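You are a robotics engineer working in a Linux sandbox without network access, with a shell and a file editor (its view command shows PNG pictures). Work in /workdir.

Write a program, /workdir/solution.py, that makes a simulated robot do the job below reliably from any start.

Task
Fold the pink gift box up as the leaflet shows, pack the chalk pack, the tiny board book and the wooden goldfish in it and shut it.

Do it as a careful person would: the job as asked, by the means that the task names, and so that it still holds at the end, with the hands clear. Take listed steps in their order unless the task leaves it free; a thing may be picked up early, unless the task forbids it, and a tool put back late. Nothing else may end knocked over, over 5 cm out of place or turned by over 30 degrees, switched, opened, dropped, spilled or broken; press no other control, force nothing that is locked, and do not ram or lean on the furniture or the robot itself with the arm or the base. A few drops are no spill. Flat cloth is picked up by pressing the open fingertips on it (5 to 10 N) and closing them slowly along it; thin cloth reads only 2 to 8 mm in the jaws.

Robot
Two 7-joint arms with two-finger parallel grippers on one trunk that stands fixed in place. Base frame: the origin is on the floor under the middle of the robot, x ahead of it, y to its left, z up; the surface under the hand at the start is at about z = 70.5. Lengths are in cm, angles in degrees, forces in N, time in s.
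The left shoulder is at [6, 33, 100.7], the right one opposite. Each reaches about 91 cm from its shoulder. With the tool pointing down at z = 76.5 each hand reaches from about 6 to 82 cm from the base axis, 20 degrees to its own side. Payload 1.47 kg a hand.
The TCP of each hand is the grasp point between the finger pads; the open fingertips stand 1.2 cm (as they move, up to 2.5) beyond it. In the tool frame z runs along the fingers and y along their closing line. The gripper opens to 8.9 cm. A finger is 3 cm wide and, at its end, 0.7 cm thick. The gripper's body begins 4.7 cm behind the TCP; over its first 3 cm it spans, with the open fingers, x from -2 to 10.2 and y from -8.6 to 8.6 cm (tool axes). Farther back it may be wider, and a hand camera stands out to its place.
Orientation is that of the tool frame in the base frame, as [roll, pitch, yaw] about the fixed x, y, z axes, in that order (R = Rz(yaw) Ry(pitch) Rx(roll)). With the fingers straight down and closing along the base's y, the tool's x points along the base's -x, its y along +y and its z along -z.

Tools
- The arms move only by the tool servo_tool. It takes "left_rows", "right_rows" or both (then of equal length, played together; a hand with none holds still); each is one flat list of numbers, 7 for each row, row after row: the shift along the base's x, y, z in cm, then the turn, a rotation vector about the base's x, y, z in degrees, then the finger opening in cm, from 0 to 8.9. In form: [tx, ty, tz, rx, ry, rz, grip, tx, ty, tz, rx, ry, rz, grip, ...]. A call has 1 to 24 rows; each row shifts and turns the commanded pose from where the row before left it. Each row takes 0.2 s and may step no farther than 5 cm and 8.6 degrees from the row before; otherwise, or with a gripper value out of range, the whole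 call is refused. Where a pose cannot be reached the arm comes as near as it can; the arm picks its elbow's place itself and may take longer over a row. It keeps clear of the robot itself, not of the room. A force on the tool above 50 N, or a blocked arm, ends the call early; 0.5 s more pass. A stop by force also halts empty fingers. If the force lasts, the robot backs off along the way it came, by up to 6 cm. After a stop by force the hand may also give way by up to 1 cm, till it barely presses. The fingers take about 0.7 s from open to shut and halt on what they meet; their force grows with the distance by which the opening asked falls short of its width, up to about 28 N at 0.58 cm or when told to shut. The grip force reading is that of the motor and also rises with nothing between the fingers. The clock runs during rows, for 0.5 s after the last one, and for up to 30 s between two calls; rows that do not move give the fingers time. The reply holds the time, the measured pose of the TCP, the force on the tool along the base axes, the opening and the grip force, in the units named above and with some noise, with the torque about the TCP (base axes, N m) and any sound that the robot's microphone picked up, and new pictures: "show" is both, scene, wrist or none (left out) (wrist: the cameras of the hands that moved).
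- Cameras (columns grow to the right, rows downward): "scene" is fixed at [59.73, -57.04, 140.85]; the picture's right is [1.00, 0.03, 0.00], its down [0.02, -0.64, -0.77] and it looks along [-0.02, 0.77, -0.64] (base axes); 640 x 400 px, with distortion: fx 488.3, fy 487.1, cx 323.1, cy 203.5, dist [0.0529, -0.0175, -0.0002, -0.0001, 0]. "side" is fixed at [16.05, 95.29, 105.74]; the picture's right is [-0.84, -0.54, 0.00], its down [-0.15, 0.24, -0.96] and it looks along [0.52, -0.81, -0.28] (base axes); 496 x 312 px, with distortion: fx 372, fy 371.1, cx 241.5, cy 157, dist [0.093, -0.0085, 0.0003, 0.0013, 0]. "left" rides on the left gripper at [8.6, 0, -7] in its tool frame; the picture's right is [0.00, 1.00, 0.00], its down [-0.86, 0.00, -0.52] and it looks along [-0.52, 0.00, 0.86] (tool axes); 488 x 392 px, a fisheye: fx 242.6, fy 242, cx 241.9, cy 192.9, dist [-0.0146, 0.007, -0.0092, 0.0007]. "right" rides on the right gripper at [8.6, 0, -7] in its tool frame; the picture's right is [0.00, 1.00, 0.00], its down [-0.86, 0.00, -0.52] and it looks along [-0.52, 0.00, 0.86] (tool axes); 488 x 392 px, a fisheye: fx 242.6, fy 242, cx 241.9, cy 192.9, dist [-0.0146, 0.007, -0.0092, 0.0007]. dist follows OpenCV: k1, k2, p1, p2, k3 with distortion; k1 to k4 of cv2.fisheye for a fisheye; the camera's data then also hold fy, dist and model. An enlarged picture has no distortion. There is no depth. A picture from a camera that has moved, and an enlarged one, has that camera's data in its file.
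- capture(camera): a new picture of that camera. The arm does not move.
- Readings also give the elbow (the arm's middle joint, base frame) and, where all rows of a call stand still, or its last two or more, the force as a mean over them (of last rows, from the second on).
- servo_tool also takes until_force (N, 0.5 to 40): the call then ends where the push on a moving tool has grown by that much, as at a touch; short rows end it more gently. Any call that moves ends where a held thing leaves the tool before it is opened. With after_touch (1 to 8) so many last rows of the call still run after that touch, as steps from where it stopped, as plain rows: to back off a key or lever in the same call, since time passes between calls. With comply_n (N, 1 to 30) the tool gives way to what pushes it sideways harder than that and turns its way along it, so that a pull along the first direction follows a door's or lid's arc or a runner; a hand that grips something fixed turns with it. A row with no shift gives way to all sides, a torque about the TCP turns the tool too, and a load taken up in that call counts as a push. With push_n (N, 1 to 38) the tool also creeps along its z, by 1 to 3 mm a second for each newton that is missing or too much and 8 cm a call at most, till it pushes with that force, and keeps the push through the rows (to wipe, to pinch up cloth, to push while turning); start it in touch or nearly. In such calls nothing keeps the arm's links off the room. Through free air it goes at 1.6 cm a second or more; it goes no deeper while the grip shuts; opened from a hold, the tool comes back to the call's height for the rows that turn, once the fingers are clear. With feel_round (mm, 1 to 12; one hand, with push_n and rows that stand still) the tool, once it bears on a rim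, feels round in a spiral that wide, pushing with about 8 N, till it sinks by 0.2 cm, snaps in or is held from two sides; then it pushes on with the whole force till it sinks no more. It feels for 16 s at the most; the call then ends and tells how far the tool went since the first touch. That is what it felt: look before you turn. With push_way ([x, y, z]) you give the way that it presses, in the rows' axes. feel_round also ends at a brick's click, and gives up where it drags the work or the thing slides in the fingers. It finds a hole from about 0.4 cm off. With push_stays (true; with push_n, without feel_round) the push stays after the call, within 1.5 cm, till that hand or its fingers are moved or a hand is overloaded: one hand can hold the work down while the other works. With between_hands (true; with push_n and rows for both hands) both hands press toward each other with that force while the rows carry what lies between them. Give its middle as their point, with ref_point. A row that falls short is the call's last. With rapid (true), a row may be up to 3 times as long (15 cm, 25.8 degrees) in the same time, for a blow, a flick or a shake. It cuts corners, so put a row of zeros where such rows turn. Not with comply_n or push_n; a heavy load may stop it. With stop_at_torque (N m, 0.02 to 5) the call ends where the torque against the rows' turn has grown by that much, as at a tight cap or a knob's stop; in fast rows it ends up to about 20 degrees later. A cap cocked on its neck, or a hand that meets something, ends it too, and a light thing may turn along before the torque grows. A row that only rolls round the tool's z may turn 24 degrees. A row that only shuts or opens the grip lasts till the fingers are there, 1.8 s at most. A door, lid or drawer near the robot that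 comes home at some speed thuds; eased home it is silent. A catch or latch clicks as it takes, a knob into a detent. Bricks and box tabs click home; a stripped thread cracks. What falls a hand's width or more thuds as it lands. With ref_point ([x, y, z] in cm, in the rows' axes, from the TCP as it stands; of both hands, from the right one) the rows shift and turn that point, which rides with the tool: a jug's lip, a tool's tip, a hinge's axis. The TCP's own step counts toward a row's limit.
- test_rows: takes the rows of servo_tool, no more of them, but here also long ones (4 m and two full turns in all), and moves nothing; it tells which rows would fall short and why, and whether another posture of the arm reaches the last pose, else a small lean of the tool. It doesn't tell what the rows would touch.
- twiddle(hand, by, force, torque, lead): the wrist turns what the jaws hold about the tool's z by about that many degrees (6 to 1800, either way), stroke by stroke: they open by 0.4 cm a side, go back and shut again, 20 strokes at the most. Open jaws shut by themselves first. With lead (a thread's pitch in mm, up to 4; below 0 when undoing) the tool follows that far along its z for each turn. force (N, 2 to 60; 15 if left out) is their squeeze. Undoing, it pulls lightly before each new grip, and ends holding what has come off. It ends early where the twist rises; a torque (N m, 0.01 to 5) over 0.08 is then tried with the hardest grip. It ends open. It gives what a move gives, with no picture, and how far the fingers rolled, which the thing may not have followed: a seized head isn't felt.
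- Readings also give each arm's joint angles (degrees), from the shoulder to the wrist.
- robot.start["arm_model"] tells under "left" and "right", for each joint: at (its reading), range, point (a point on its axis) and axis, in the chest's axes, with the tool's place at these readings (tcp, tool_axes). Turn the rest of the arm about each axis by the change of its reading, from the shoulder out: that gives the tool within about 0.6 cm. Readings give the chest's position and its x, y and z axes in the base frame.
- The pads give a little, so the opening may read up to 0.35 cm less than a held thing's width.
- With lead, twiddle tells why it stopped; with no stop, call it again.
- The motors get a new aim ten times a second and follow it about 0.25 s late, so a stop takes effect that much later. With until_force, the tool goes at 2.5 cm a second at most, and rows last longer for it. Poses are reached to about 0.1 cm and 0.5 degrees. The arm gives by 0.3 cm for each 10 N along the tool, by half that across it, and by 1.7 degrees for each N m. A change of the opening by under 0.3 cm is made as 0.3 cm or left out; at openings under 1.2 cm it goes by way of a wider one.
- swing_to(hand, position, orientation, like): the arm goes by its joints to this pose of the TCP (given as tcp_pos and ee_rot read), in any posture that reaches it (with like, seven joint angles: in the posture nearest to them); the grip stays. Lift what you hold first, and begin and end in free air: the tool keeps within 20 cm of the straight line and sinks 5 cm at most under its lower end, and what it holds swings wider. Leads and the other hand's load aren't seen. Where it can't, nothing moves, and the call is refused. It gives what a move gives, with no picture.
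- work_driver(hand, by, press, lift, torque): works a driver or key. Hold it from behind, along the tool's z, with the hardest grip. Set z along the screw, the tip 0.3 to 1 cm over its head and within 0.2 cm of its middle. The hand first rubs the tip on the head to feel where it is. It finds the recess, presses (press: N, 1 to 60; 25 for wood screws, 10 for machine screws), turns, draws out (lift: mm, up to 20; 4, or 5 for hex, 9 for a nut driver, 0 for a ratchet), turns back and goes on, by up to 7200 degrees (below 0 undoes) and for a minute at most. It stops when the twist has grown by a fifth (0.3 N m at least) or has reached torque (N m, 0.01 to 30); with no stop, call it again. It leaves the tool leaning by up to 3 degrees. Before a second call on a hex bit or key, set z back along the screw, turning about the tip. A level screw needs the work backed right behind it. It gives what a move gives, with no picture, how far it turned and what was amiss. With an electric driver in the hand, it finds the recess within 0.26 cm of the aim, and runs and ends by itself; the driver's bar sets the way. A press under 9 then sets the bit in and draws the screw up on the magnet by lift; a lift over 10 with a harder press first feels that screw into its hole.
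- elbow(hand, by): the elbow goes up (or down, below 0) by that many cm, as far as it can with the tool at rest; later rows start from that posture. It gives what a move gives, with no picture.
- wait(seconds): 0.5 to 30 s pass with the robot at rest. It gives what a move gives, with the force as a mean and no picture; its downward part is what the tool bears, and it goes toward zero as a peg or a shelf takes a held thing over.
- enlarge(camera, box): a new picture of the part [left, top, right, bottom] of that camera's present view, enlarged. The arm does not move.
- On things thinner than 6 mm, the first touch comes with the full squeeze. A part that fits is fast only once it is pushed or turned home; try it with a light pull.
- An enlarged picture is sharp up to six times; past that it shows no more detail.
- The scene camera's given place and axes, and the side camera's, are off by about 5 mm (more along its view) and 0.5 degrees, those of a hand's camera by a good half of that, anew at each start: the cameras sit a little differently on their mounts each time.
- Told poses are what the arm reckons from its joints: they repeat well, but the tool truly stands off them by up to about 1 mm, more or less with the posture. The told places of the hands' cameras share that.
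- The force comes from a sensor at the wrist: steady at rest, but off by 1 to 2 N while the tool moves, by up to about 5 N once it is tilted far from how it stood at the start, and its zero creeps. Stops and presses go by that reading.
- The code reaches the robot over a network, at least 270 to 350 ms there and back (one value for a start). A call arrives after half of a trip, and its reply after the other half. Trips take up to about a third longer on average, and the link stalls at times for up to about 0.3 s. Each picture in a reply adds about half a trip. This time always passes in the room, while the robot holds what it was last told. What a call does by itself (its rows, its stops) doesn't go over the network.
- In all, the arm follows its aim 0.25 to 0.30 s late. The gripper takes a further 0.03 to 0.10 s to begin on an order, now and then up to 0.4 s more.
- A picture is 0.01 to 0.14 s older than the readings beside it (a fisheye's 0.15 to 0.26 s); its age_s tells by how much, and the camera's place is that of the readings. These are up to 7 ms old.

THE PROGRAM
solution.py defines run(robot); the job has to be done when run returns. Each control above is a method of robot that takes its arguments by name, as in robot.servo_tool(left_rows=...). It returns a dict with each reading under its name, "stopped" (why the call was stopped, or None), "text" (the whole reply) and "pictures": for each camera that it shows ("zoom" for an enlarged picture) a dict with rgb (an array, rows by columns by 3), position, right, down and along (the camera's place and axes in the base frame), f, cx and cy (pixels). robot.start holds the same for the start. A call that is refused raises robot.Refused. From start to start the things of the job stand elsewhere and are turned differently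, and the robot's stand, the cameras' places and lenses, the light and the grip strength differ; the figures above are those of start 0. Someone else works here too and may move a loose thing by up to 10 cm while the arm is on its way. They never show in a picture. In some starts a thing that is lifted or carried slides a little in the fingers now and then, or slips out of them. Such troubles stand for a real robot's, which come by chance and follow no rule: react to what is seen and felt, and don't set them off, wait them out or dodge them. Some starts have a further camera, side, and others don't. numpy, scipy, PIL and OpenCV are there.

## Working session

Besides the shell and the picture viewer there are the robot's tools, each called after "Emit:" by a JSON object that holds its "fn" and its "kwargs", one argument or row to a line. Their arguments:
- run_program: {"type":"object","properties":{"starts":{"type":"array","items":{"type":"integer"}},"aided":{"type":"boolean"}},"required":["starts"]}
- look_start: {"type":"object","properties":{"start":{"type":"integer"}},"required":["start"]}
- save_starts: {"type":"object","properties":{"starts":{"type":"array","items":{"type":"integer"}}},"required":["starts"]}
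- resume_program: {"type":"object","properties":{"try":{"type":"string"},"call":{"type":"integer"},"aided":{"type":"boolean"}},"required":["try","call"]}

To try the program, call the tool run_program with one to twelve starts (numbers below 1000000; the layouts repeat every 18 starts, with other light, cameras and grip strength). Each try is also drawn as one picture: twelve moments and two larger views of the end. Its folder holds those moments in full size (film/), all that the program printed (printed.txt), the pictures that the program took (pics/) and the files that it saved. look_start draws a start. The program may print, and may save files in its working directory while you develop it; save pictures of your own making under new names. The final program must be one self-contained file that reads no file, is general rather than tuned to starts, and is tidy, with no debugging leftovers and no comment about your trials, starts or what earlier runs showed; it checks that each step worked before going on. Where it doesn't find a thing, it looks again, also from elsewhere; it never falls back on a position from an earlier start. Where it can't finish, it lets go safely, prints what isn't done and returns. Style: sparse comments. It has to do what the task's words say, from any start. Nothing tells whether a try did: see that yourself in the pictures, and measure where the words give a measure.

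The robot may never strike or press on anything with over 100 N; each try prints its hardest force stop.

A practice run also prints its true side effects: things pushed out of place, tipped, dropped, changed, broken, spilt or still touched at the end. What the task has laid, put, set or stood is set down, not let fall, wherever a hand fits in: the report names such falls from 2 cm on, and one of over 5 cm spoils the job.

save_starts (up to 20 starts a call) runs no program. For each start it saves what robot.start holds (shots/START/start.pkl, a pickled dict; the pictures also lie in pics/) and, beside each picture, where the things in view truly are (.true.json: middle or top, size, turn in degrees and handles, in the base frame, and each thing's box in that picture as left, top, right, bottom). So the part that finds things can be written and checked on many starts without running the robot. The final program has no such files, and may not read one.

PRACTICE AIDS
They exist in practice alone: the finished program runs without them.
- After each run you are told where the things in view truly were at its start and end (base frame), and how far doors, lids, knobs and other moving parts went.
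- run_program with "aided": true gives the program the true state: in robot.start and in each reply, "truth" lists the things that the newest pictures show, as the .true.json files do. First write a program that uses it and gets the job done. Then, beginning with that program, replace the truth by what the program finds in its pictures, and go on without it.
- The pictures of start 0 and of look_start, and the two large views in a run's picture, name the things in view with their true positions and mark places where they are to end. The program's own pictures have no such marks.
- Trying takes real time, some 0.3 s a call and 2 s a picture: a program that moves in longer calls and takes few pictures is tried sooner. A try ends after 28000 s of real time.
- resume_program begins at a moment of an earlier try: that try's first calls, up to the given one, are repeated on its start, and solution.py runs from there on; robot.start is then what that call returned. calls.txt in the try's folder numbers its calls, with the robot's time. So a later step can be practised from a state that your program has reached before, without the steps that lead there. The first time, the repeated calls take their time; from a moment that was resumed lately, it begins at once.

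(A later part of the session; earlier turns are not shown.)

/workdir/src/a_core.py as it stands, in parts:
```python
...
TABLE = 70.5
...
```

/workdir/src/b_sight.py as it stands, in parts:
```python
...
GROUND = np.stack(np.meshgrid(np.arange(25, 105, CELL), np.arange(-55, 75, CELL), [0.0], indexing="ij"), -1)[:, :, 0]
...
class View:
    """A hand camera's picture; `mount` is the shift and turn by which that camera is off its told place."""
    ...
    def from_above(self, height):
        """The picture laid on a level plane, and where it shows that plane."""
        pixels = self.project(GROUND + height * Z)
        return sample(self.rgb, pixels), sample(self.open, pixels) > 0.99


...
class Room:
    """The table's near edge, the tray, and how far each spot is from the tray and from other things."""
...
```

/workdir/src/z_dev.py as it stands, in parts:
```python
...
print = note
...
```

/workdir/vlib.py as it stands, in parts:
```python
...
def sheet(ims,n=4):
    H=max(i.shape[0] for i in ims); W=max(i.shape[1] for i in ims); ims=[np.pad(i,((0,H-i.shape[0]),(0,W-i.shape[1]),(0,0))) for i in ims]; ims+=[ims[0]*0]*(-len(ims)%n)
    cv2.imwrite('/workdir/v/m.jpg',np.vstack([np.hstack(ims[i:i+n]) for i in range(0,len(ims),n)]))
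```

```bash
cd /workdir && for s in 0 3; do echo == $s; cut -c1-230 runs/059_start$s/log.txt; done
```

```text
== 0
calibrate 0.004 [57.02 28.58 20.14] err [-0.08 -0.02 -0.05] [ 0.05  0.03 -0.06  0.19  0.19  0.1 ] [ 0.1  -0.1   0.33  0.31  0.    0.17] 2.6s []
survey edge 41.0 tray [55.   -6.25 90.    0.67] things cm2 752.75
# fold the front wall 0 n 5 t 16.0
  plan FOR_FRONT 1 [48.5 32.  12. ] lack [0.] [0.] 0.5s
 look 1 n 12 [57.  28.6 20.1] d [ 0.   0.  -0.1]  err [-0.05  0.01 -0.15]  0.1s
 look 2 n 19 [50.2 31.5 15.8] d [ 1.7 -0.5  3.8]  err [-0.11  0.05 -0.28]  0.4s
 look 3 n 25 [50.6 31.9 15.9] d [0.4 0.3 0. ]  err [-0.08  0.05 -0.09]  0.2s
 look 4 n 30 [50.7 31.9 15.4] d [ 0.1  0.1 -0.5] front=82(82) err [ 0.05  0.03 -0.04]  0.3s
   swing 31 look:1010
# lift the lid 0 n 32 t 91.1
  plan FOR_BACK 1 [43.5 36.  12. ] lack [0.] [0.] 0.7s
 look 5 n 38 [50.9 31.7 15.6] d [ 0.1 -0.3  0.2] front=90(90) err [-0.13 -0.04 -0.19]  0.2s
 look 6 n 41 [43.5 36.  12.2] d [0.  0.  0.2]  err [-0.08  0.05 -0.15]  0.1s
 look 7 n 48 [43.8 36.3 12.1] d [ 0.3  0.3 -0.1] front=82(82) err [0.03 0.02 0.01]  0.2s
 look 8 n 57 [43.8 36.3 12.4] d [-0.   0.   0.2] lid=13(13) err [-0.02  0.03  0.04]  0.3s
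# lift the back wall 0 n 57 t 163.5
 look 9 n 64 [43.7 36.1 12.4] d [-0.1 -0.2  0. ]  err [-0.07  0.11  0.05]  0.2s
 look 10 n 70 [43.8 36.2 12.1] d [ 0.1  0.  -0.2] back=26(25) lid=15(16) err [-0.01  0.05 -0.22]  0.4s
# fold the back wall 0 n 70 t 208.7
 look 11 n 77 [43.6 35.8 12.4] d [-0.1 -0.4  0.2]  err [-0.06  0.06  0.01]  0.3s
 look 12 n 85 [43.6 35.8 12.2] d [-0.   0.  -0.1] back=83(85) front=76(76) lid=27(24) err [-0.09  0.08 -0.1 ]  1.5s
# fold the right ears 0 n 85 t 265.9
  plan FOR_EARS -1 [48.5 36.  -6. ] lack [0.] [0.] 0.5s
 look 13 n 91 [43.6 35.6 12.5] d [-0.  -0.2  0.2] back=86(82) front=90(90) err [-0.12  0.06  0.25]  0.2s
 look 14 n 94 [48.4 35.9 -5.9] d [-0.1 -0.1  0.1]  err [-0.18 -0.03  0.11]  0.2s
 look 15 n 102 [48.5 36.1 -5.6] d [0.1 0.3 0.4] back=72(73) rbe=83(80) rfe=93(88) err [-0.28  0.13  0.29]  0.8s
# fold the left ears 0 n 102 t 330.4
  plan FOR_EARS 1 [48.5 36.  18. ] lack [0.] [0.] 0.7s
 look 16 n 106 [48.5 35.9 17. ] d [ 0.  -0.1 -1. ]  err [-0.06  0.06 -0.06]  0.2s
 look 17 n 112 [48.6 35.7 16.7] d [ 0.  -0.2 -0.3]  err [ 0.05 -0.01 -0.38]  0.3s
 look 18 n 121 [48.8 35.8 16.9] d [0.2 0.1 0.2] back=73(71) lbe=86(84) lfe=90(87) err [ 0.06  0.03 -0.12]  0.9s
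   swing 122 look:1010
# square the lid 0 n 123 t 400.4
 look 19 n 132 [48.7 35.8 16.9] d [-0.1  0.   0. ] back=84(82) lid=-0(2) err [-0.   -0.07 -0.03]  0.5s
# raise the left wall 0 n 132 t 425.4
 look 20 n 149 [48.7 35.8 16.7] d [ 0.  -0.  -0.2] li=12 lo=47 lt=40 err [ 0.01  0.03 -0.  ]  1.3s
# lock the left wall 0 n 149 t 462.3
 look 21 n 165 [48.7 35.8 16.9] d [ 0.  -0.   0.2] li=64(63) lo=47 lt=37 err [ 0.05 -0.07 -0.01]  2.2s
   swing 166 look:1010
# lock the left wall 1 n 167 t 510.7
 look 22 n 183 [48.6 36.  16.7] d [-0.1  0.2 -0.2] li=65(68) lo=51 lt=32 err [ 0.03 -0.01 -0.43]  2.4s
   swing 184 look:1010
# lock the left wall 2 n 185 t 555.0
   stopped 190 lock_side:1325 stopped in row 7 (left hand): the force on the tool passed its limit at 54 N (the readings are from after the 
lock the left wall: stopped in row 7 (left hand): the force on the tool passed its limit at 54 N
 look 23 n 197 [48.7 36.  17.1] d [0.1 0.  0.4] front=80(82) li=57(68) lo=53(52) lt=39(28) rfe=93 err [ 0.02  0.05 -0.51] NET ['left inner', 'left top']  4.1s
   swing 198 look:1010
# lock the left wall 3 n 199 t 597.8
 look 24 n 208 [48.7 35.9 16.7] d [ 0.  -0.1 -0.5] back=80(80) front=90(90) rfe=93(88) err [ 0.01  0.01 -0.42]  0.4s
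   stopped 215 lock_side:1325 stopped in row 5 (left hand): the force on the tool passed its limit at 54 N (the readings are from after the 
lock the left wall: stopped in row 5 (left hand): the force on the tool passed its limit at 54 N
 look 25 n 221 [48.9 36.1 17.1] d [0.2 0.2 0.4] back=82 front=81(82) li=73(68) lo=53(52) lt=23(28) rfe=93 err [-0.03 -0.01  0.23]  3.5s
exit
END n 221 t 642.8
== 3
   swing 3 survey:969
   swing 5 survey:969
calibrate 0.003 [62.28 22.46 -5.13] err [ 0.08  0.06 -0.13] [-0.17  0.29  0.02 -0.12  0.21 -0.09] [ 0.11  0.25  0.16 -0.22  0.04 -0.17] 2.9s []
survey edge 46.25 tray [ 60.75 -13.25  93.     0.61] things cm2 594.75
# fold the front wall 0 n 9 t 23.2
  plan FOR_FRONT 1 [53.75 24.    0.  ] lack [0.] [0.] 0.6s
 look 1 n 16 [62.3 22.5 -5.3] d [ 0.1  0.1 -0.1]  err [ 0.15  0.14 -0.26]  0.1s
 look 2 n 23 [55.5 23.7  1.8] d [ 1.8 -0.3  1.8]  err [ 0.04  0.1  -0.11]  0.4s
   swing 24 fold_front/bring/look:1010
  plan FOR_FRONT 1 [53.75 24.    6.  ] lack [0.] [0.] 0.6s
 look 3 n 32 [55.5 23.7  1.8] d [ 0. -0.  0.]  err [ 0.05  0.08 -0.1 ]  0.1s
 look 4 n 37 [54.  24.1  4.8] d [ 0.2  0.1 -1.2]  err [ 0.1   0.06 -0.03]  0.3s
 look 5 n 43 [54.3 24.4  4.9] d [0.3 0.3 0.1]  err [0.1  0.16 0.06]  0.2s
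 look 6 n 48 [54.3 24.5  3.9] d [-0.   0.1 -1. ] front=82(82) err [-0.11  0.21 -0.06]  0.3s
   swing 49 look:1010
# lift the lid 0 n 50 t 130.3
  plan FOR_BACK 1 [48.75 30.    6.  ] lack [0.] [0.] 0.7s
 look 7 n 56 [54.4 24.1  4. ] d [ 0.2 -0.4  0. ] front=90(90) err [ 0.05  0.   -0.1 ]  0.1s
 look 8 n 59 [48.8 30.   5.8] d [ 0.  -0.  -0.2]  err [ 0.2   0.06 -0.37]  0.1s
 look 9 n 66 [49.1 30.4  6. ] d [0.3 0.5 0.2] front=82(82) err [0.07 0.13 0.19]  0.2s
 look 10 n 75 [49.  30.4  6.8] d [-0.1 -0.   0.8] lid=11(11) err [ 0.1   0.11 -0.06]  0.3s
# lift the back wall 0 n 75 t 200.6
 look 11 n 82 [48.9 30.2  6.8] d [-0.1 -0.2  0. ]  err [ 0.09  0.18 -0.03]  0.2s
 look 12 n 88 [49.  30.3  6.4] d [ 0.1  0.1 -0.5] back=24(24) lid=17(16) err [0.07 0.17 0.18]  0.6s
# fold the back wall 0 n 88 t 245.5
 look 13 n 95 [48.8 30.   6.5] d [-0.1 -0.3  0.1]  err [ 0.13  0.21 -0.07]  0.3s
 look 14 n 103 [48.8 30.   6.5] d [0. 0. 0.] back=84(85) front=79(78) lid=22(20) err [ 0.14  0.23 -0.55]  0.5s
# fold the right ears 0 n 103 t 304.2
  plan FOR_EARS -1 [ 53.75  30.   -12.  ] lack [0.] [0.] 0.5s
 look 15 n 109 [49.  29.9  6.5] d [ 0.2 -0.2 -0.1] back=80(83) front=90(90) err [ 0.13  0.15 -0.26]  0.3s
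 look 16 n 113 [ 53.6  29.9 -11.7] d [-0.1 -0.1  0.3]  err [0.14 0.04 0.46]  0.3s
 look 17 n 121 [ 53.9  30.2 -12.1] d [ 0.3  0.3 -0.4] back=70(73) rbe=83 rfe=88(86) err [ 0.09  0.31 -0.33]  1.7s
# fold the left ears 0 n 121 t 368.2
  plan FOR_EARS 1 [53.75 30.   18.  ] lack [0.] [0.] 0.8s
 look 18 n 126 [53.8 29.9 18.4] d [ 0.  -0.1  0.4]  err [0.05 0.2  0.06]  0.2s
 look 19 n 132 [54.  29.7 18.5] d [ 0.2 -0.2  0.1]  err [ 0.05  0.13 -0.17]  0.2s
 look 20 n 141 [54.3 30.  18.9] d [0.3 0.2 0.3] back=72(70) lbe=86(84) lfe=91(86) err [0.15 0.27 0.51]  1.0s
   swing 142 look:1010
# square the lid 0 n 143 t 442.1
 look 21 n 152 [54.2 29.8 18.7] d [-0.  -0.1 -0.2] back=85(83) lid=2(4) err [ 0.12  0.15 -0.09]  0.5s
# raise the left wall 0 n 152 t 465.5
 look 22 n 169 [54.2 29.8 18.6] d [-0.  -0.  -0.1] li=4 lo=47 lt=45 err [0.1  0.1  0.13]  1.1s
# lock the left wall 0 n 169 t 503.6
   ! 182 lock_side:1327 ['heard: click, click']
 look 23 n 185 [54.1 29.8 18.9] d [-0.1 -0.   0.3] back=90(88) lfe=91(90) li=92(95) lo=89 lt=96(85) err [ 0.    0.03 -0.23] NET ['left top']  0.9s
   swing 186 look:1010
# raise the right wall 0 n 187 t 551.6
  plan FOR_SIDE -1 [ 53.75  30.   -12.  ] lack [0.] [0.] 0.5s
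 look 24 n 196 [ 53.8  29.9 -12.3] d [ 0.  -0.1 -0.3]  err [ 0.15 -0.03 -0.02]  0.3s
 look 25 n 207 [ 53.7  30.2 -11.5] d [-0.1  0.3  0.8] lbe=86(90) err [-0.14  0.27  0.82]  0.3s
 look 26 n 223 [ 54.   30.1 -11.8] d [ 0.3 -0.1 -0.3] ri=12 ro=50 rt=42 err [-0.34  0.07  0.33] NET []  5.2s
# lock the right wall 0 n 223 t 621.8
   ! 234 lock_side:1327 ['heard: click, click']
 look 27 n 237 [ 53.8  30.1 -11.8] d [-0.2  0.  -0. ] rfe=88(90) ri=91 ro=91 rt=90 err [-0.19  0.25  0.22]  4.9s
   swing 238 look:1010
# pack the chalk pack 0 n 239 t 672.4
  plan FOR_PACKING -1 [53.75 18.    0.  ] lack [0.] [0.] 0.9s
 look 28 n 244 [53.8 17.8 -0.8] d [ 0.1 -0.2 -0.8]  err [ 0.02  0.14 -0.59]  0.1s
 look 29 n 253 [53.8 17.7 -0.5] d [ 0.  -0.1  0.2] lbe=86 rbe=83(90) err [ 0.03  0.01 -0.05]  0.1s
 look 30 n 258 [53.9 17.8 -0.2] d [0.  0.1 0.4] rbe=83 err [0.08 0.07 0.21]  0.2s
  toy chalk pack n 257 [ 54.95  20.67 177.51   7.75   4.48] ([54.3, 20.7, 71.6], 0)
# pack the wooden goldfish 0 n 258 t 724.6
  toy wooden goldfish n 260 [56.23 -6.5  99.46  7.64  3.66] ([56.2, -7.0, 71.9], 99)
pack the wooden goldfish: the wooden goldfish isn't square between the fingers
 look 31 n 268 [53.9 17.7 -0.7] d [-0.  -0.  -0.6] rbe=83(90) err [ 0.07  0.04 -0.26]  5.3s
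 look 32 n 272 [53.9 17.8 -0.1] d [-0.   0.   0.6] rbe=83 err [0.07 0.08 0.26]  0.1s
  toy chalk pack n 271 [ 54.88  20.75 180.     7.75   4.5 ] ([54.3, 20.7, 71.6], 0)
# pack the wooden goldfish 1 n 272 t 771.3
  toy wooden goldfish n 274 [ 54.15 -12.89 101.31   6.91   3.78] ([54.3, -13.4, 71.9], 99)
pack the wooden goldfish: the fingers meet something beside the wooden goldfish
 look 33 n 284 [53.9 17.8 -0.7] d [ 0.  -0.  -0.6] rbe=83(90) err [ 0.07  0.07 -0.24]  5.1s
 look 34 n 288 [53.8 17.8 -0.2] d [-0.   0.   0.6] rbe=83 err [0.02 0.08 0.19]  0.2s
  toy chalk pack n 287 [54.88 20.75  0.    7.75  4.5 ] ([54.3, 20.7, 71.6], 0)
# pack the wooden goldfish 2 n 288 t 828.9
 look 35 n 295 [53.8 17.8 -0.6] d [ 0.  -0.  -0.4] rbe=83(90) err [ 0.04  0.06 -0.07]  0.1s
 look 36 n 300 [53.8 17.7 -0.4] d [-0.  -0.1  0.2] rbe=83 err [ 0.04  0.06 -0.19] NET []  2.2s
  toy chalk pack n 299 [54.75 20.75  0.    8.    4.5 ] ([54.3, 20.7, 71.6], 0)
  toy wooden goldfish n 299 [55.   14.38  0.    7.5   3.75] ([54.6, 14.6, 71.6], 177)
# pack the tiny board book 0 n 300 t 862.8
 look 37 n 311 [53.8 17.8 -0.5] d [ 0.   0.1 -0.1] rbe=83(90) err [ 0.05  0.07 -0.02]  0.1s
 look 38 n 316 [53.8 17.7 -0.4] d [-0.  -0.1  0.1] rbe=83 err [ 0.05  0.07 -0.14] NET []  2.3s
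  toy chalk pack n 315 [55.   22.66  2.12  7.65  4.6 ] ([54.3, 22.5, 71.6], 0)
 look 39 n 320 [53.8 17.7 -0.5] d [ 0.   0.  -0.1] rbe=83(90) err [0.   0.   0.12] NET []  5.2s
# fold the right wing 0 n 320 t 925.5
  plan FOR_WING -1 [ 53.75  18.   -12.  ] lack [0.] [0.] 0.4s
 look 40 n 329 [53.8 17.7 -0.5] d [ 0.  0. -0.] lbe=86(90) li=92(95) rbe=83 err [0.   0.   0.01] NET []  2.5s
 look 41 n 332 [ 53.7  18.1 -11.8] d [-0.   0.1  0.2]  err [ 0.05 -0.1  -0.25] NET []  2.2s
 look 42 n 341 [ 53.7  18.1 -11.7] d [0.  0.  0.1]  err [ 0.    0.   -0.09] NET []  2.3s
 look 43 n 347 [ 53.7  18.  -11.4] d [ 0.  -0.1  0.3] rw=91(88) err [ 0.    0.1  -0.25] NET []  2.9s
   swing 348 look:1010
# fold the left wing 0 n 349 t 1010.0
  plan FOR_WING 1 [53.75 16.    6.  ] lack [0.] [0.] 0.4s
 look 44 n 358 [ 53.7  18.1 -11.2] d [0.  0.1 0.2] rw=91 err [ 0.   -0.1  -0.25] NET []  2.4s
 look 45 n 365 [53.7 16.   6.1] d [-0.   0.   0.1]  err [ 0.05  0.   -0.07] NET []  2.5s
 look 46 n 376 [53.8 15.9  6.4] d [ 0.1 -0.1  0.3] lbe=86 li=92 rbe=83(90) rw=91(88) err [-0.1   0.1  -0.34] NET []  2.5s
 look 47 n 382 [53.8 16.   6.1] d [ 0.   0.1 -0.3] lw=91(93) rbe=83(90) err [ 0.   -0.1   0.28] NET []  3.2s
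   swing 383 look:1010
# bend the flap 0 n 384 t 1097.7
  plan FOR_SHUTTING -1 [53.75 12.   12.  ] lack [1.8] [0.] 4.4s
 look 48 n 395 [53.8 16.   6.1] d [ 0.   0.  -0.1] lbe=86(90) li=92(95) rbe=83 rw=91 err [0.   0.   0.06] NET []  2.4s
 look 49 n 402 [53.7 11.9 11.8] d [-0.  -0.1 -0.2]  err [0.05 0.1  0.25] NET []  2.5s
 look 50 n 405 [54.4 12.5  7.1] d [ 0.7  0.6 -4.7] lbe=86 lw=91(85) rw=91(88) err [-0.7  -0.6   4.66] NET []  5.2s
   ! 406 bend_flap/back_up/now_holding/look/views:945 ['left hand out of reach, approached as far as the arm can: row 21 (row 21: the arm is stretched; short by 1.6 cm and 8.0 degrees)']
bend the flap: the left hand can't reach
   ! 409 retreat/let_go:1084 ['left hand out of reach, approached as far as the arm can: row 4 (row 4: the arm is stretched; short by 2.0 cm and 0.0 degrees)']
 look 51 n 411 [54.4 12.5  6.8] d [ 0.   0.  -0.3]  err [0.   0.   0.26] NET []  4.5s
# bend the flap 1 n 411 t 1161.7
  plan FOR_SHUTTING -1 [53.75 12.   12.  ] lack [1.8] [0.] 3.7s
 look 52 n 420 [54.3 12.5  6.7] d [-0.1  0.  -0.1] lbe=86(90) lw=91(93) rw=91 err [0.1  0.   0.11] NET []  2.2s
 look 53 n 423 [53.8 12.  12.4] d [0.  0.  0.4]  err [-0.05  0.   -0.35] NET []  2.5s
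 look 54 n 426 [54.4 12.6  7.2] d [ 0.6  0.6 -5.2] lbe=86 lw=91(84) rw=91(88) err [-0.6 -0.6  5.2] NET []  4.9s
   swing 427 bend_flap/back_up/look:1010
   ! 430 bend_flap/back_up/now_holding/look/views:945 ['left hand out of reach, approached as far as the arm can: row 21 (row 21: the arm is stretched; short by 1.5 cm and 8.0 degrees)']
bend the flap: the left hand can't reach
   ! 433 retreat/let_go:1084 ['left hand out of reach, approached as far as the arm can: row 4 (row 4: the arm is stretched; short by 1.9 cm and 0.0 degrees)']
 look 55 n 435 [54.4 12.6  7.1] d [ 0.  0. -0.] lw=91(84) err [0.   0.   0.01] NET []  5.3s
# bend the flap 2 n 435 t 1223.5
 look 56 n 438 [54.4 12.6  7.1] d [0. 0. 0.] lw=91(84) err [0. 0. 0.] NET []  5.6s
   ! 439 bend_flap/back_up/now_holding/look/views:945 ['left hand out of reach, approached as far as the arm can: row 20 (row 20: the arm is stretched; short by 1.6 cm and 8.0 degrees)']
bend the flap: the left hand can't reach
   ! 442 retreat/let_go:1084 ['left hand out of reach, approached as far as the arm can: row 4 (row 4: the arm is stretched; short by 1.9 cm and 0.0 degrees)']
 look 57 n 444 [54.4 12.6  7.1] d [0. 0. 0.] lw=91(84) err [0. 0. 0.] NET []  5.5s
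# bend the flap 3 n 444 t 1251.5
 look 58 n 447 [54.4 12.6  7.1] d [0. 0. 0.] lw=91(84) err [0. 0. 0.] NET []  5.5s
   ! 448 bend_flap/back_up/now_holding/look/views:945 ['left hand out of reach, approached as far as the arm can: row 20 (row 20: the arm is stretched; short by 1.6 cm and 8.0 degrees)']
bend the flap: the left hand can't reach
   ! 451 retreat/let_go:1084 ['left hand out of reach, approached as far as the arm can: row 4 (row 4: the arm is stretched; short by 1.9 cm and 0.0 degrees)']
 look 59 n 453 [54.4 12.6  7.1] d [0. 0. 0.] lw=91(84) err [0. 0. 0.] NET []  5.3s
exit
END n 453 t 1279.5
```

```bash
cd /workdir && cat > looks.py <<'EOF'
import pickle,cv2,numpy as np,glob,json,os,sys
def rundir(run,start=''): return glob.glob('/workdir/runs/%s_start%s'%(run,start if start!='' else '*'))[0]
def load(run,start=''):
    d=rundir(run,start)
    pics=sorted((f for f in glob.glob(d+'/pics/*.png') if ('left' in f or 'right' in f)),key=lambda f:int(os.path.basename(f).split('_')[0])); meta=[json.load(open(f[:-4]+'.json')) for f in pics]
    pos=np.array([m['position'] for m in meta]); out={}; k=0
    for f in sorted(glob.glob(d+'/look*.pkl')):
        L=pickle.load(open(f,'rb')); L['i']=int(f[-7:-4])
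        for p,hand,other in L['views']:
            c=[j for j in np.flatnonzero(np.linalg.norm(pos-p['position'],axis=1)<.02) if ('left' in pics[j])==(hand>0)]
            j=min(c,key=lambda j:(j<k-6,abs(j-k-1))); k=j
            p['rgb']=cv2.imread(pics[j])[:,:,::-1].copy(); p['file']=pics[j]
        out[L['i']]=L
    return out
if __name__=='__main__':
    Ls=load(sys.argv[1],sys.argv[2]); ims=[]
    for i in map(int,sys.argv[3:]):
        L=Ls[i]; ims+=[cv2.putText(p['rgb'][:,:,::-1].copy(),str(i)+'LR'[h<0],(3,18),0,.6,(0,255,255),2) for p,h,_ in L['views']]
    n=min(3,len(ims)); ims+=[ims[0]*0]*(-len(ims)%n)
    cv2.imwrite('/workdir/v/m.jpg',np.vstack([np.hstack(ims[i:i+n]) for i in range(0,len(ims),n)]))
EOF
ls runs/059_start3/pics | head -30 | tr '\n' ' '; head -12 runs/059_start3/calls.txt | cut -c1-200; cat > vroom.py <<'EOF'
from vlib import *
ims=[]
for a in sys.argv[1:]:
    run,st=a.split(','); Ls=load(run,st); L=Ls[0]; Vs=[View(p,L['mounts'][h],o) for p,h,o in L['views']]
    R=Room(Vs[:2],L['result'][0]); top=np.zeros(GROUND.shape); w=np.zeros(GROUND.shape[:2]+(1,))
    for v in Vs[:2]:
        rgb,seen=v.from_above(TABLE); k=seen[...,None]*(40/np.linalg.norm(GROUND+TABLE*Z-v.position,axis=-1,keepdims=True))**12; top+=rgb*k; w+=k
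    im=(top/(w+1e-12))[...,::-1].astype(np.uint8).copy()
    for m,c in ((R.from_things==0,(0,0,255)),(R.from_tray<0,(0,255,0)),(GROUND[...,0]<R.edge,(255,255,0))): cv2.drawContours(im,cv2.findContours(m.astype(np.uint8),cv2.RETR_LIST,cv2.CHAIN_APPROX_NONE)[0],-1,c,1)
    ims.append(cv2.resize(im[::-1,::-1],None,fx=1.3,fy=1.3)); print(R.edge,R.tray)
sheet(ims,2)
EOF
python3 vroom.py 059,0 059,3 059,7 059,16
```

```text
000_left.json 000_left.png 000_right.json 000_right.png 000_scene.json 000_scene.png 000_side.json 000_side.png 003_left.json 003_left.png 003_right.json 003_right.png 009_left.json 009_left.png 009_right.json 009_right.png 011_left.json 011_left.png 011_right.json 011_right.png 012_scene.json 012_scene.png 020_right.json 020_right.png 021_scene.json 021_scene.png 028_left.json 028_left.png 028_right.json 028_right.png 1 5.7 s servo_tool
2 9.2 s servo_tool
3 12.1 s swing_to
4 13.4 s servo_tool
5 15.3 s swing_to
6 16.6 s servo_tool
7 19.9 s servo_tool
8 23.2 s servo_tool
9 26.8 s capture
10 29.9 s servo_tool
11 32.9 s servo_tool
12 35.5 s servo_tool
41.0 [55.   -6.25 90.    0.67]
46.25 [ 60.75 -13.25  93.     0.61]
41.0 [ 56.75 -21.5   90.     0.51]
36.25 [ 52.75 -22.5   87.     0.55]
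```

View /workdir/v/m.jpg

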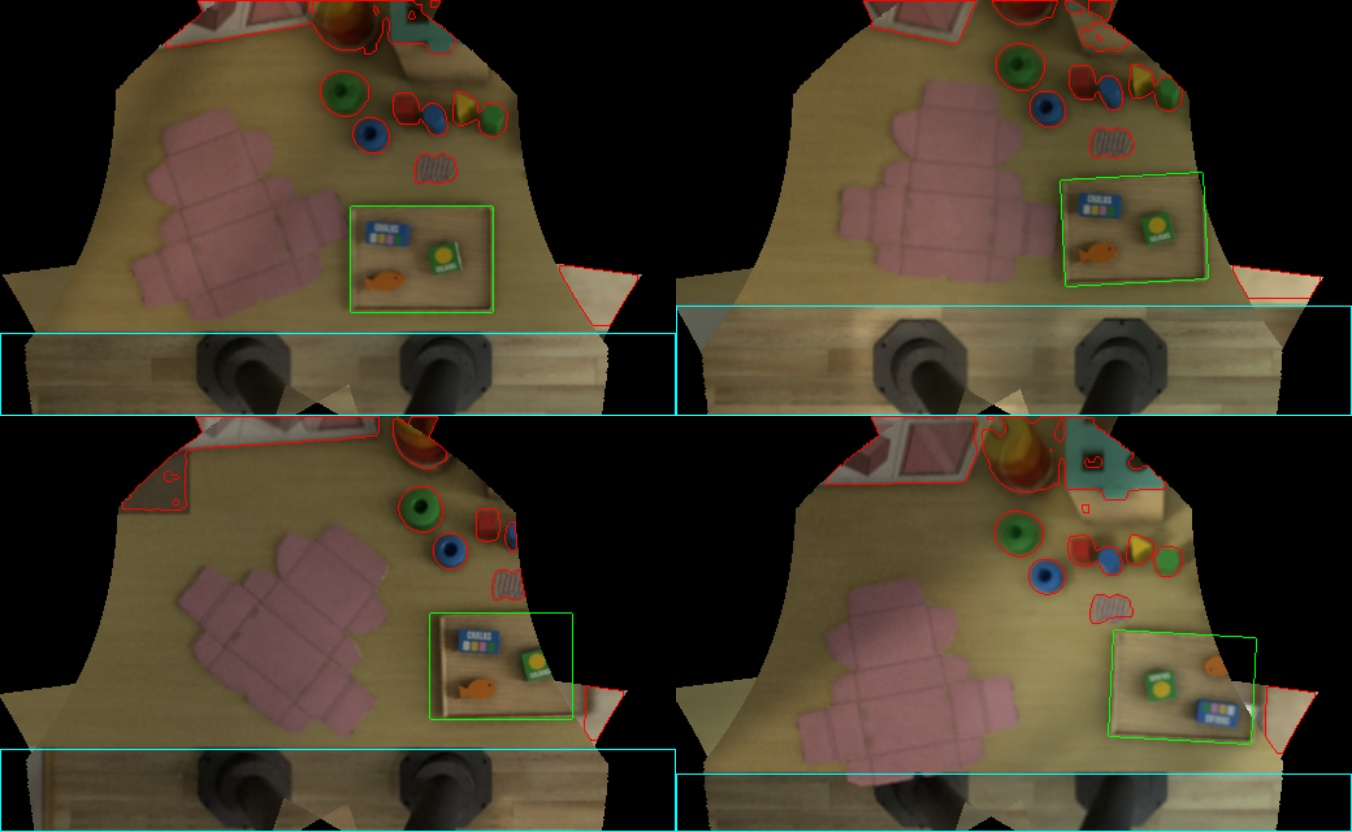

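```bash
cd /workdir && awk '/# raise the left wall 0/,/# lock the left wall 2/' runs/059_start0/trace.txt | cut -c1-250; echo; awk '/# raise the left wall 0/,/# pack the chalk pack 0/' runs/059_start3/trace.txt | grep -v "bring\|clamp" | cut -c1-250
```

```text
# raise the left wall 0 n 132 t 425.4
     133 t428 raise_side/ease:1068 R3 [-5.37 -4.07  3.16] F[-1  0  5] w0.28   |  | d [ 0.  -0.   0.1]
     135 t430 raise_side/enter:931 R4 [-5.56 -4.44  3.84] F[0 1 0] w0.28   | front=88 ro=3 | d [-0.1 -0.2  0.2]
     137 t436 raise_side:1302 L24 [-1.51 18.96  2.86] F[0 0 0] w5.04 R0 [-5.55 -4.47  3.85] F[0 0 0] w0.28   | front=88 ro=4 | d [-0.1 -0.2  0.3]
     139 t438 raise_side:1302 L3 [-1.45 17.49  2.14] F[0 1 0] w5.04 R0 [-5.5  -4.55  3.83] F[ 0 -1  0] w0.28   | front=88 ro=4 | d [-0.1 -0.3  0.1]
     141 t440 raise_side/press:1061 R4 [-5.46 -4.07  3.17] F[0 0 5] w0.28   | li=4 lo=8 lt=4 | d [-0.1 -0.   0.2]
     143 t443 raise_side/press:1061 R7 [-5.44 -4.07  3.16] F[-2 -2  9] w0.28 {'push_n': 9}  | li=4 lo=8 lt=4 | d [-0.1 -0.   0.3]
     145 t449 look/views:945 L24 [-1.55  8.78 10.49] F[0 0 0] w5.04 R0 [-5.42 -4.04  3.16] F[-1 -1  8] w0.32   
     146 t455 look/views:945 L24 [-1.55  7.32 11.63] F[ 0 -1  0] w5.04 R0 [-5.4  -4.03  3.15] F[-1 -1  9] w0.28   
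     147 t461 look/views:945 L24 [-4.37 11.16 27.47] F[0 0 0] w8.24 R0 [-5.38 -4.    3.15] F[-2 -1 10] w0.32   
     148 t462 look/views:945 L4 [-5.16  8.92 27.79] F[0 0 0] w8.88 R0 [-5.38 -4.    3.16] F[-2 -1  9] w0.28   
 look 20 n 149 [48.7 35.8 16.7] d [ 0.  -0.  -0.2] li=12 lo=47 lt=40 err [ 0.01  0.03 -0.  ]  1.3s
# lock the left wall 0 n 149 t 462.3
     150 t470 lock_side:1325 L24 [-1.9  17.38  5.89] F[0 0 0] w2.80 R0 [-5.39 -4.01  3.15] F[-2 -1  9] w0.28   | li=20 lt=31 | d [-0.   0.1  0.1]
     152 t476 lock_side:1325 L24 [-1.53  7.55  6.12] F[1 1 1] w4.60 R0 [-5.38 -4.    3.16] F[-2 -1  9] w0.28   | lbe=90 lfe=90 li=31 lo=90 lt=53 | d [-0.   0.1  0.2]
     154 t483 lock_side:1325 L24 [-1.47  8.54  2.39] F[ 0  0 -3] w0.92 R0 [-5.36 -4.01  3.17] F[-2 -2 10] w0.28   | lbe=90 lfe=90 li=113 lo=90 lt=67 | d [-0.   0.1  0.3]
     156 t489 lock_side:1325 L24 [-1.35  8.49  7.9 ] F[0 0 0] w0.64 R0 [-5.33 -3.97  3.16] F[-2 -2 10] w0.28   | li=68 lo=53 lt=39 | d [-0.   0.1  0.2]
     158 t491 lock_side:1325 L2 [-1.02  8.49  7.9 ] F[0 0 0] w0.00 R0 [-5.33 -3.97  3.16] F[-1 -1  9] w0.28   | li=66 lo=51 lt=38 | d [-0.   0.1  0.2]
     160 t494 lock_side:1325 L5 [-1.04  8.44  6.6 ] F[0 0 1] w0.00 R0 [-5.33 -3.97  3.16] F[-1 -1  9] w0.28 {'until_force': 8}  | li=77 lt=42 | d [-0.   0.1  0.2]
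     162 t497 lock_side:1327 L12 [-1.02  8.11  6.34] F[-6 -3 17] w0.00 R0 [-5.34 -3.97  3.16] F[0 0 8] w0.28 {'push_n': 19}  | lbe=94 li=83 lo=51 lt=37 | d [-0.   0.1  0.2]
     164 t502 look/views:945 L18 [-5.19  8.89 26.79] F[0 0 0] w8.88 R0 [-5.32 -3.96  3.15] F[-1 -1  9] w0.28   
 look 21 n 165 [48.7 35.8 16.9] d [ 0.  -0.   0.2] li=64(63) lo=47 lt=37 err [ 0.05 -0.07 -0.01]  2.2s
   swing 166 look:1010
     166 t509 look:1010 L0 [-5.19  8.89 26.87] F[0 0 0] w8.88 R0 [-5.38 -3.92  3.15] F[-1 -1  9] w0.28   
     167 t511 look:1010 L2 [-5.2   8.9  26.75] F[0 0 0] w8.88 R0 [-5.38 -3.92  3.15] F[-1 -1  9] w0.28   
# lock the left wall 1 n 167 t 510.7
     168 t516 lock_side:1325 L24 [-1.7  14.73  5.07] F[0 0 0] w4.52 R0 [-5.38 -3.92  3.14] F[-1 -1  9] w0.28   |  | d [-0.   0.1  0. ]
     170 t522 lock_side:1325 L24 [-1.33  6.67  4.94] F[-4 -1 33] w5.04 R0 [-5.41 -3.92  3.14] F[0 1 8] w0.32   | lbe=131 lfe=116 li=100 lo=91 lt=17 lw=-3 | d [-0.   0.2  0.1]
     172 t529 lock_side:1325 L24 [-2.37  8.71  6.11] F[0 1 0] w2.80 R0 [-5.51 -3.77  3.09] F[-2  1 11] w0.28  STOP | lbe=88 li=91 lo=82 lt=30 | d [-0.2  0.3  0.2]
     174 t530 lock_side:1325 L15 [-2.36  8.68  6.1 ] F[0 0 0] w2.84 R0 [-5.5  -3.78  3.09] F[-2  0 10] w0.28  STOP | lbe=88 li=89 lo=81 lt=33 | d [-0.2  0.2  0. ]
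     176 t536 lock_side:1325 L15 [-1.01  8.46  7.91] F[0 0 0] w0.00 R0 [-5.47 -3.81  3.08] F[-2  0  9] w0.28   | li=74 lo=54 lt=30 | d [-0.1  0.2  0.1]
     178 t538 lock_side:1325 L5 [-0.93  8.49  6.65] F[0 0 0] w0.00 R0 [-5.46 -3.82  3.11] F[-2  0  9] w0.28 {'until_force': 8}  | li=85 lo=50 lt=34 | d [-0.1  0.2  0.1]
     180 t542 lock_side:1327 L12 [-0.95  8.18  6.28] F[-7 -4 20] w0.00 R0 [-5.48 -3.82  3.11] F[-1  1  8] w0.28 {'push_n': 22}  | lbe=91 li=92 lo=53 lt=27 | d [-0.1  0.2  0.1]
     182 t547 look/views:945 L18 [-5.19  8.88 26.72] F[0 0 0] w8.84 R0 [-5.45 -3.83  3.11] F[-2  0  9] w0.28   
 look 22 n 183 [48.6 36.  16.7] d [-0.1  0.2 -0.2] li=65(68) lo=51 lt=32 err [ 0.03 -0.01 -0.43]  2.4s
   swing 184 look:1010
     184 t554 look:1010 L0 [-5.17  8.63 26.76] F[0 0 0] w8.84 R0 [-5.39 -4.1   3.11] F[0 1 9] w0.28   
     185 t555 look:1010 L2 [-5.16  8.62 26.76] F[0 0 0] w8.84 R0 [-5.39 -4.1   3.11] F[0 1 9] w0.28   
# lock the left wall 2 n 185 t 555.0

# raise the left wall 0 n 152 t 465.5
     153 t468 raise_side/ease:1068 R3 [-5.57 -3.91  3.08] F[0 0 5] w0.27   |  | d [-0.1 -0.1 -0. ]
     155 t470 raise_side/enter:931 R4 [-5.83 -4.17  3.75] F[ 0  0 -1] w0.27   | front=88 ro=3 | d [-0.4 -0.2  0.3]
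     157 t477 raise_side:1302 L24 [-1.61 18.93  2.87] F[-1  1  0] w5.03 R0 [-5.82 -4.19  3.74] F[ 0  0 -1] w0.27   | front=88 ro=4 | d [-0.3 -0.3  0.2]
     159 t479 raise_side:1302 L3 [-1.53 17.45  2.24] F[-1  1  0] w5.03 R0 [-5.79 -4.28  3.76] F[ 0 -1 -1] w0.27   | front=88 lo=2 ro=3 | d [-0.3 -0.3 -0.1]
     161 t481 raise_side/press:1061 R4 [-5.7  -3.92  3.06] F[-2 -1  6] w0.27   | li=4 lo=8 lt=4 | d [-0.2 -0.1  0.2]
     163 t484 raise_side/press:1061 R7 [-5.66 -3.91  3.06] F[-4 -2  9] w0.31 {'push_n': 9}  | li=4 lo=8 lt=4 | d [-0.2 -0.1  0.2]
     165 t490 look/views:945 L24 [-1.6   8.76 10.58] F[0 2 0] w5.03 R0 [-5.61 -3.91  3.06] F[-3 -2  9] w0.31   
     166 t496 look/views:945 L24 [-1.65  7.24 11.63] F[-1  1  0] w5.03 R0 [-5.59 -3.9   3.06] F[-2 -1  8] w0.31   
     167 t502 look/views:945 L24 [-4.42 11.08 27.62] F[0 0 0] w8.50 R0 [-5.58 -3.89  3.06] F[-2 -1 10] w0.31   
     168 t504 look/views:945 L4 [-5.2   8.86 27.83] F[-1  0  0] w8.89 R0 [-5.58 -3.89  3.06] F[-2 -1 10] w0.31   
 look 22 n 169 [54.2 29.8 18.6] d [-0.  -0.  -0.1] li=4 lo=47 lt=45 err [0.1  0.1  0.13]  1.1s
# lock the left wall 0 n 169 t 503.6
     170 t511 lock_side:1325 L24 [-1.91 17.5   5.85] F[-1  1  0] w2.65 R0 [-5.55 -3.86  3.06] F[-3 -1 10] w0.31   | li=13 lt=36 | d [-0.1 -0.1 -0.1]
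     172 t517 lock_side:1325 L24 [-1.54  7.52  6.23] F[-1  2  0] w4.37 R0 [-5.54 -3.86  3.06] F[-3 -1 10] w0.31   | lbe=90 lfe=90 li=19 lo=90 lt=60 | d [-0.1 -0.1 -0.1]
     174 t524 lock_side:1325 L24 [-1.55  8.48  2.45] F[-1  2 -4] w0.94 R0 [-5.51 -3.88  3.06] F[-2 -2  9] w0.31   | lbe=90 lfe=90 li=109 lo=90 lt=71 | d [-0.1 -0.1 -0.2]
     176 t530 lock_side:1325 L24 [-1.45  8.49  7.93] F[-1  0  0] w0.39 R0 [-5.49 -3.85  3.03] F[-1 -1 10] w0.27   | lbe=90 lfe=90 li=108 lo=90 lt=71 | d [-0.1 -0.   0.3]
     178 t533 lock_side:1325 L2 [-1.06  8.47  7.95] F[-1  1  0] w0.00 R0 [-5.49 -3.85  3.03] F[-1  0  9] w0.27   | lbe=90 lfe=90 li=108 lo=90 lt=71 | d [-0.1 -0.   0.3]
     180 t535 lock_side:1325 L5 [-1.05  8.49  6.6 ] F[-1  0  0] w0.00 R0 [-5.49 -3.85  3.03] F[-1  0  9] w0.27 {'until_force': 8}  | lbe=90 lfe=90 li=108 lo=90 lt=71 | d [-0.1 -0.   0.3]
   ! 182 lock_side:1327 ['heard: click, click']
     182 t539 lock_side:1327 L12 [-0.99  8.34  6.14] F[-6  0 16] w0.00 R0 [-5.49 -3.84  3.02] F[0 0 9] w0.27 {'push_n': 19}  | lbe=90 lfe=90 li=96 lo=90 lt=85 | d [-0.1 -0.   0.3]
     184 t544 look/views:945 L18 [-5.21  8.91 26.45] F[-1  0  0] w8.89 R0 [-5.49 -3.84  3.03] F[-1 -1  9] w0.27   
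 look 23 n 185 [54.1 29.8 18.9] d [-0.1 -0.   0.3] back=90(88) lfe=91(90) li=92(95) lo=89 lt=96(85) err [ 0.    0.03 -0.23] NET ['left top']  0.9s
   swing 186 look:1010
     186 t550 look:1010 L0 [-5.14  8.94 26.49] F[-1  0  0] w8.89 R0 [-5.37 -3.81  3.03] F[-1 -1  9] w0.27   
     187 t552 look:1010 L2 [-5.12  8.91 26.5 ] F[-1  0  0] w8.89 R0 [-5.37 -3.81  3.03] F[-1 -1  9] w0.27   
# raise the right wall 0 n 187 t 551.6
  plan FOR_SIDE -1 [ 53.75  30.   -12.  ] lack [0.] [0.] 0.5s
 look 24 n 196 [ 53.8  29.9 -12.3] d [ 0.  -0.1 -0.3]  err [ 0.15 -0.03 -0.02]  0.3s
 look 25 n 207 [ 53.7  30.2 -11.5] d [-0.1  0.3  0.8] lbe=86(90) err [-0.14  0.27  0.82]  0.3s
     208 t588 raise_side/steady/press:1061 L7 [-5.06  4.05  3.15] F[-2 -1  9] w0.27 {'push_n': 9}  |  | d [ 0.2 -0.3 -0.9]
     210 t591 raise_side/ease:1068 L3 [-5.1   4.03  3.15] F[1 0 3] w0.27   |  | d [ 0.1 -0.3 -0.9]
     212 t593 raise_side/enter:931 L6 [-5.18  4.34  3.57] F[ 0 -1  4] w0.27   |  | d [ 0.1 -0.3 -1.1]
     214 t599 raise_side:1302 L0 [-5.16  4.39  3.56] F[ 0 -1  3] w0.27 R21 [ -1.52 -17.41   2.17] F[0 0 0] w4.99   |  | d [ 0.1 -0.2 -0.9]
     216 t602 raise_side/press:1061 L6 [-5.18  4.08  3.14] F[0 0 3] w0.27   | ri=4 ro=9 rt=4 | d [ 0.1 -0.3 -1. ]
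     218 t604 raise_side/press:1061 L7 [-5.16  4.08  3.14] F[-2  0  9] w0.31 {'push_n': 9}  | ri=4 ro=9 rt=5 | d [ 0.1 -0.3 -0.7]
     220 t611 look/views:945 L0 [-5.07  4.11  3.17] F[-1 -1  9] w0.31 R24 [-1.54 -8.8  10.52] F[ 0 -1  1] w4.99   
     221 t616 look/views:945 L0 [-5.04  4.27  3.15] F[-1  1  9] w0.31 R24 [-1.55 -7.26 11.59] F[0 0 0] w4.99   
     222 t622 look/views:945 L0 [-5.04  4.27  3.14] F[-1  1  9] w0.27 R22 [ 2.61 -9.94 27.79] F[0 0 0] w8.85   
 look 26 n 223 [ 54.   30.1 -11.8] d [ 0.3 -0.1 -0.3] ri=12 ro=50 rt=42 err [-0.34  0.07  0.33] NET []  5.2s
# lock the right wall 0 n 223 t 621.8
     224 t634 lock_side:1325 L0 [-5.4   4.23  3.14] F[-1  1  9] w0.27 R24 [ -1.51 -14.76   6.45] F[0 0 0] w3.63   | ri=2 ro=48 rt=48 | d [ 0.   0.  -0.2]
     226 t640 lock_side:1325 L0 [-5.4   4.22  3.14] F[-1  1  9] w0.27 R24 [-1.49 -7.12  4.74] F[0 0 3] w4.37   | rbe=90 rfe=90 ro=90 rt=99 | d [ 0.   0.  -0.2]
     228 t646 lock_side:1325 L0 [-5.36  4.15  3.12] F[-1  0  9] w0.27 R24 [-1.45 -8.62  2.51] F[ 1  1 -1] w3.04   | rbe=90 rfe=90 ri=100 ro=90 rt=79 | d [ 0.  -0.1 -0.4]
     230 t652 lock_side:1325 L0 [-5.38  4.06  3.12] F[0 0 8] w0.27 R19 [-0.97 -8.62  7.84] F[0 0 0] w0.00   | rbe=90 rfe=90 ri=99 ro=90 rt=80 | d [ 0.  -0.2 -0.4]
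     232 t655 lock_side:1325 L0 [-5.38  4.06  3.12] F[ 0 -1  9] w0.27 R5 [-0.93 -8.65  6.58] F[0 0 0] w0.00 {'until_force': 8}  | rbe=90 rfe=90 ri=99 ro=90 rt=80 | d [ 0.  -0.2 -0.4]
   ! 234 lock_side:1327 ['heard: click, click']
     234 t658 lock_side:1327 L0 [-5.38  4.07  3.11] F[1 0 8] w0.27 R12 [-0.93 -8.48  6.05] F[-3 -5 16] w0.00 {'push_n': 19}  | rbe=90 rfe=90 ri=90 ro=91 rt=90 | d [ 0.  -0.2 -0.4]
     236 t664 look/views:945 L0 [-5.38  4.05  3.1 ] F[0 0 9] w0.27 R18 [  2.7  -10.05  25.9 ] F[0 1 0] w8.89   
 look 27 n 237 [ 53.8  30.1 -11.8] d [-0.2  0.  -0. ] rfe=88(90) ri=91 ro=91 rt=90 err [-0.19  0.25  0.22]  4.9s
   swing 238 look:1010
     238 t671 look:1010 L0 [-5.19  4.05  3.1 ] F[0 0 9] w0.27 R0 [  2.89 -10.07  25.97] F[0 0 0] w8.89   
     239 t672 look:1010 L0 [-5.19  4.05  3.1 ] F[0 0 9] w0.27 R2 [  2.88 -10.08  25.93] F[0 0 0] w8.89   
# pack the chalk pack 0 n 239 t 672.4
```

```bash
cd /workdir && ls -t dev | head -5; cat dev/$(ls -t dev | sed -n 2p) | cut -c1-220 | head -30; grep -l "pickle.load" dev/* | tail -3; awk '/# pack the wooden goldfish 0/,/# pack the tiny board book 0/' runs/059_start3/trace.txt | cut -c1-200
```

```text
w1.py
y1.py
s1.py
keep_x12.py
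keep_x10.py
WATCH |= {"raise_side"}
# pack the wooden goldfish 0 n 258 t 724.6
     259 t732 pack/take/views:945 R24 [  1.36 -23.34  13.11] F[0 0 0] w7.37   
     260 t737 pack/take/views:945 R21 [  2.47 -24.42   7.58] F[0 0 0] w6.16   
  toy wooden goldfish n 260 [56.23 -6.5  99.46  7.64  3.66] ([56.2, -7.0, 71.9], 99)
     261 t739 pack/take:1448 R3 [  2.45 -24.37   3.77] F[0 0 0] w6.16   
     262 t741 pack/take:1448 R6 [  2.43 -24.39   1.55] F[0 0 0] w6.16 {'until_force': 5}  
     263 t744 pack/take:1451 R8 [  2.39 -24.31   1.15] F[0 0 0] w3.04   
pack the wooden goldfish: the wooden goldfish isn't square between the fingers
     264 t745 retreat:1098 L2 [-10.08  17.73  27.73] F[-1  0  0] w8.89   
     265 t748 retreat:1098 R11 [  2.63 -25.69  26.01] F[0 0 0] w3.04   
     266 t750 look:1007 L5 [-5.14  8.86 27.84] F[-1  0  0] w8.89   
     267 t753 look/views:945 L9 [-5.18  8.89 27.85] F[-1  0  0] w8.89 R9 [  0.   -10.22  27.86] F[ 0  1 -1] w8.85   
 look 31 n 268 [53.9 17.7 -0.7] d [-0.  -0.  -0.6] rbe=83(90) err [ 0.07  0.04 -0.26]  5.3s
     269 t760 look_inside/rise_inside:1509 L5 [-10.12  17.59  27.81] F[-1  0  0] w8.89   
     270 t766 look_inside/views:945 L24 [-10.09  17.57  27.81] F[-1  0  0] w8.89 R24 [ -1.65 -13.47  22.63] F[0 0 0] w8.85   
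     271 t771 look_inside/views:945 L21 [-10.08  17.57  27.81] F[-1  0  0] w8.89 R21 [-1.96  0.02 14.9 ] F[1 0 0] w8.85   
 look 32 n 272 [53.9 17.8 -0.1] d [-0.   0.   0.6] rbe=83 err [0.07 0.08 0.26]  0.1s
  toy chalk pack n 271 [ 54.88  20.75 180.     7.75   4.5 ] ([54.3, 20.7, 71.6], 0)
# pack the wooden goldfish 1 n 272 t 771.3
     273 t778 pack/take/views:945 R24 [  1.45 -23.32  12.88] F[0 0 0] w7.37   
     274 t783 pack/take/views:945 R19 [  2.44 -24.44   7.61] F[1 0 0] w6.16   
  toy wooden goldfish n 274 [ 54.15 -12.89 101.31   6.91   3.78] ([54.3, -13.4, 71.9], 99)
     275 t789 pack/take/views:945 R24 [  0.34 -30.5    7.53] F[0 0 0] w6.16   
     276 t790 pack/take/views:945 R4 [  0.32 -30.52   7.55] F[0 0 0] w6.16   
  toy wooden goldfish n 276 [ 54.46 -13.47  98.13   7.64   3.39] ([54.3, -13.4, 71.9], 99)
     277 t792 pack/take:1448 R3 [  0.61 -31.14   3.76] F[-1  0  0] w6.16   
     278 t795 pack/take:1448 R6 [  0.64 -31.17   1.66] F[0 1 2] w5.93 {'until_force': 5} STOP 
pack the wooden goldfish: the fingers meet something beside the wooden goldfish
     279 t796 retreat:1098 L2 [-9.91 17.65 27.81] F[-1  0  0] w8.89   
     280 t799 retreat:1098 R11 [  0.43 -29.86  25.98] F[0 0 0] w5.89   
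     281 t801 look:1007 L5 [-5.09  8.88 27.8 ] F[-1  0  0] w8.89   
     282 t808 look/views:945 L24 [-5.14  8.9  27.81] F[-1  0  0] w8.89 R24 [  0.12 -14.39  27.8 ] F[0 0 0] w8.66   
     283 t809 look/views:945 L5 [-5.16  8.9  27.82] F[-1  0  0] w8.89 R5 [  0.05 -10.26  27.7 ] F[ 0  0 -1] w8.66   
 look 33 n 284 [53.9 17.8 -0.7] d [ 0.  -0.  -0.6] rbe=83(90) err [ 0.07  0.07 -0.24]  5.1s
     285 t818 look_inside/rise_inside:1509 L5 [-10.11  17.5   27.85] F[-1 -1  0] w8.89   
     286 t824 look_inside/views:945 L24 [-10.12  17.52  27.86] F[-1  0  0] w8.89 R24 [ -1.7  -13.5   22.61] F[0 0 0] w8.66   
     287 t829 look_inside/views:945 L21 [-10.12  17.52  27.86] F[-1  0  0] w8.89 R21 [-2.01  0.01 14.92] F[1 1 0] w8.66   
 look 34 n 288 [53.8 17.8 -0.2] d [-0.   0.   0.6] rbe=83 err [0.02 0.08 0.19]  0.2s
  toy chalk pack n 287 [54.88 20.75  0.    7.75  4.5 ] ([54.3, 20.7, 71.6], 0)
# pack the wooden goldfish 2 n 288 t 828.9
     289 t835 pack/take/views:945 R20 [  0.79 -31.2    7.52] F[0 0 0] w5.97   
  toy wooden goldfish n 289 [ 54.43 -13.4   93.81   7.33   3.51] ([54.3, -13.4, 71.9], 99)
     290 t837 pack/take:1448 R3 [  0.7  -31.08   3.74] F[0 0 0] w5.97   
     291 t839 pack/take:1448 R6 [  0.68 -31.12   1.64] F[-1  1  2] w6.01 {'until_force': 5}  
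     292 t842 pack/take:1451 R8 [  0.83 -31.     1.65] F[-2  0  7] w3.59   
     293 t847 pack/stow:1467 R19 [ -1.03 -26.99   4.35] F[0 1 0] w3.59   
     294 t848 pack/stow/views:945 L2 [-9.89 17.6  27.85] F[-1  0  0] w8.89   
 look 35 n 295 [53.8 17.8 -0.6] d [ 0.  -0.  -0.4] rbe=83(90) err [ 0.04  0.06 -0.07]  0.1s
     296 t853 pack/stow:1474 R16 [ 0.72 -3.18  7.55] F[0 1 0] w3.59   
     297 t857 pack/stow:1474 R13 [ 0.67 -3.17  1.48] F[0 0 0] w3.59 {'until_force': 4}  
     298 t858 pack/stow:1475 R6 [ 0.7  -3.14  1.33] F[0 0 0] w3.59 {'until_force': 3} STOP 
     299 t863 look_inside/views:945 L16 [-10.03  17.55  27.85] F[-1  0  0] w8.89 R16 [-1.96 -0.03 14.98] F[0 0 0] w8.89   
 look 36 n 300 [53.8 17.7 -0.4] d [-0.  -0.1  0.2] rbe=83 err [ 0.04  0.06 -0.19] NET []  2.2s
  toy chalk pack n 299 [54.75 20.75  0.    8.    4.5 ] ([54.3, 20.7, 71.6], 0)
  toy wooden goldfish n 299 [55.   14.38  0.    7.5   3.75] ([54.6, 14.6, 71.6], 177)
# pack the tiny board book 0 n 300 t 862.8
```

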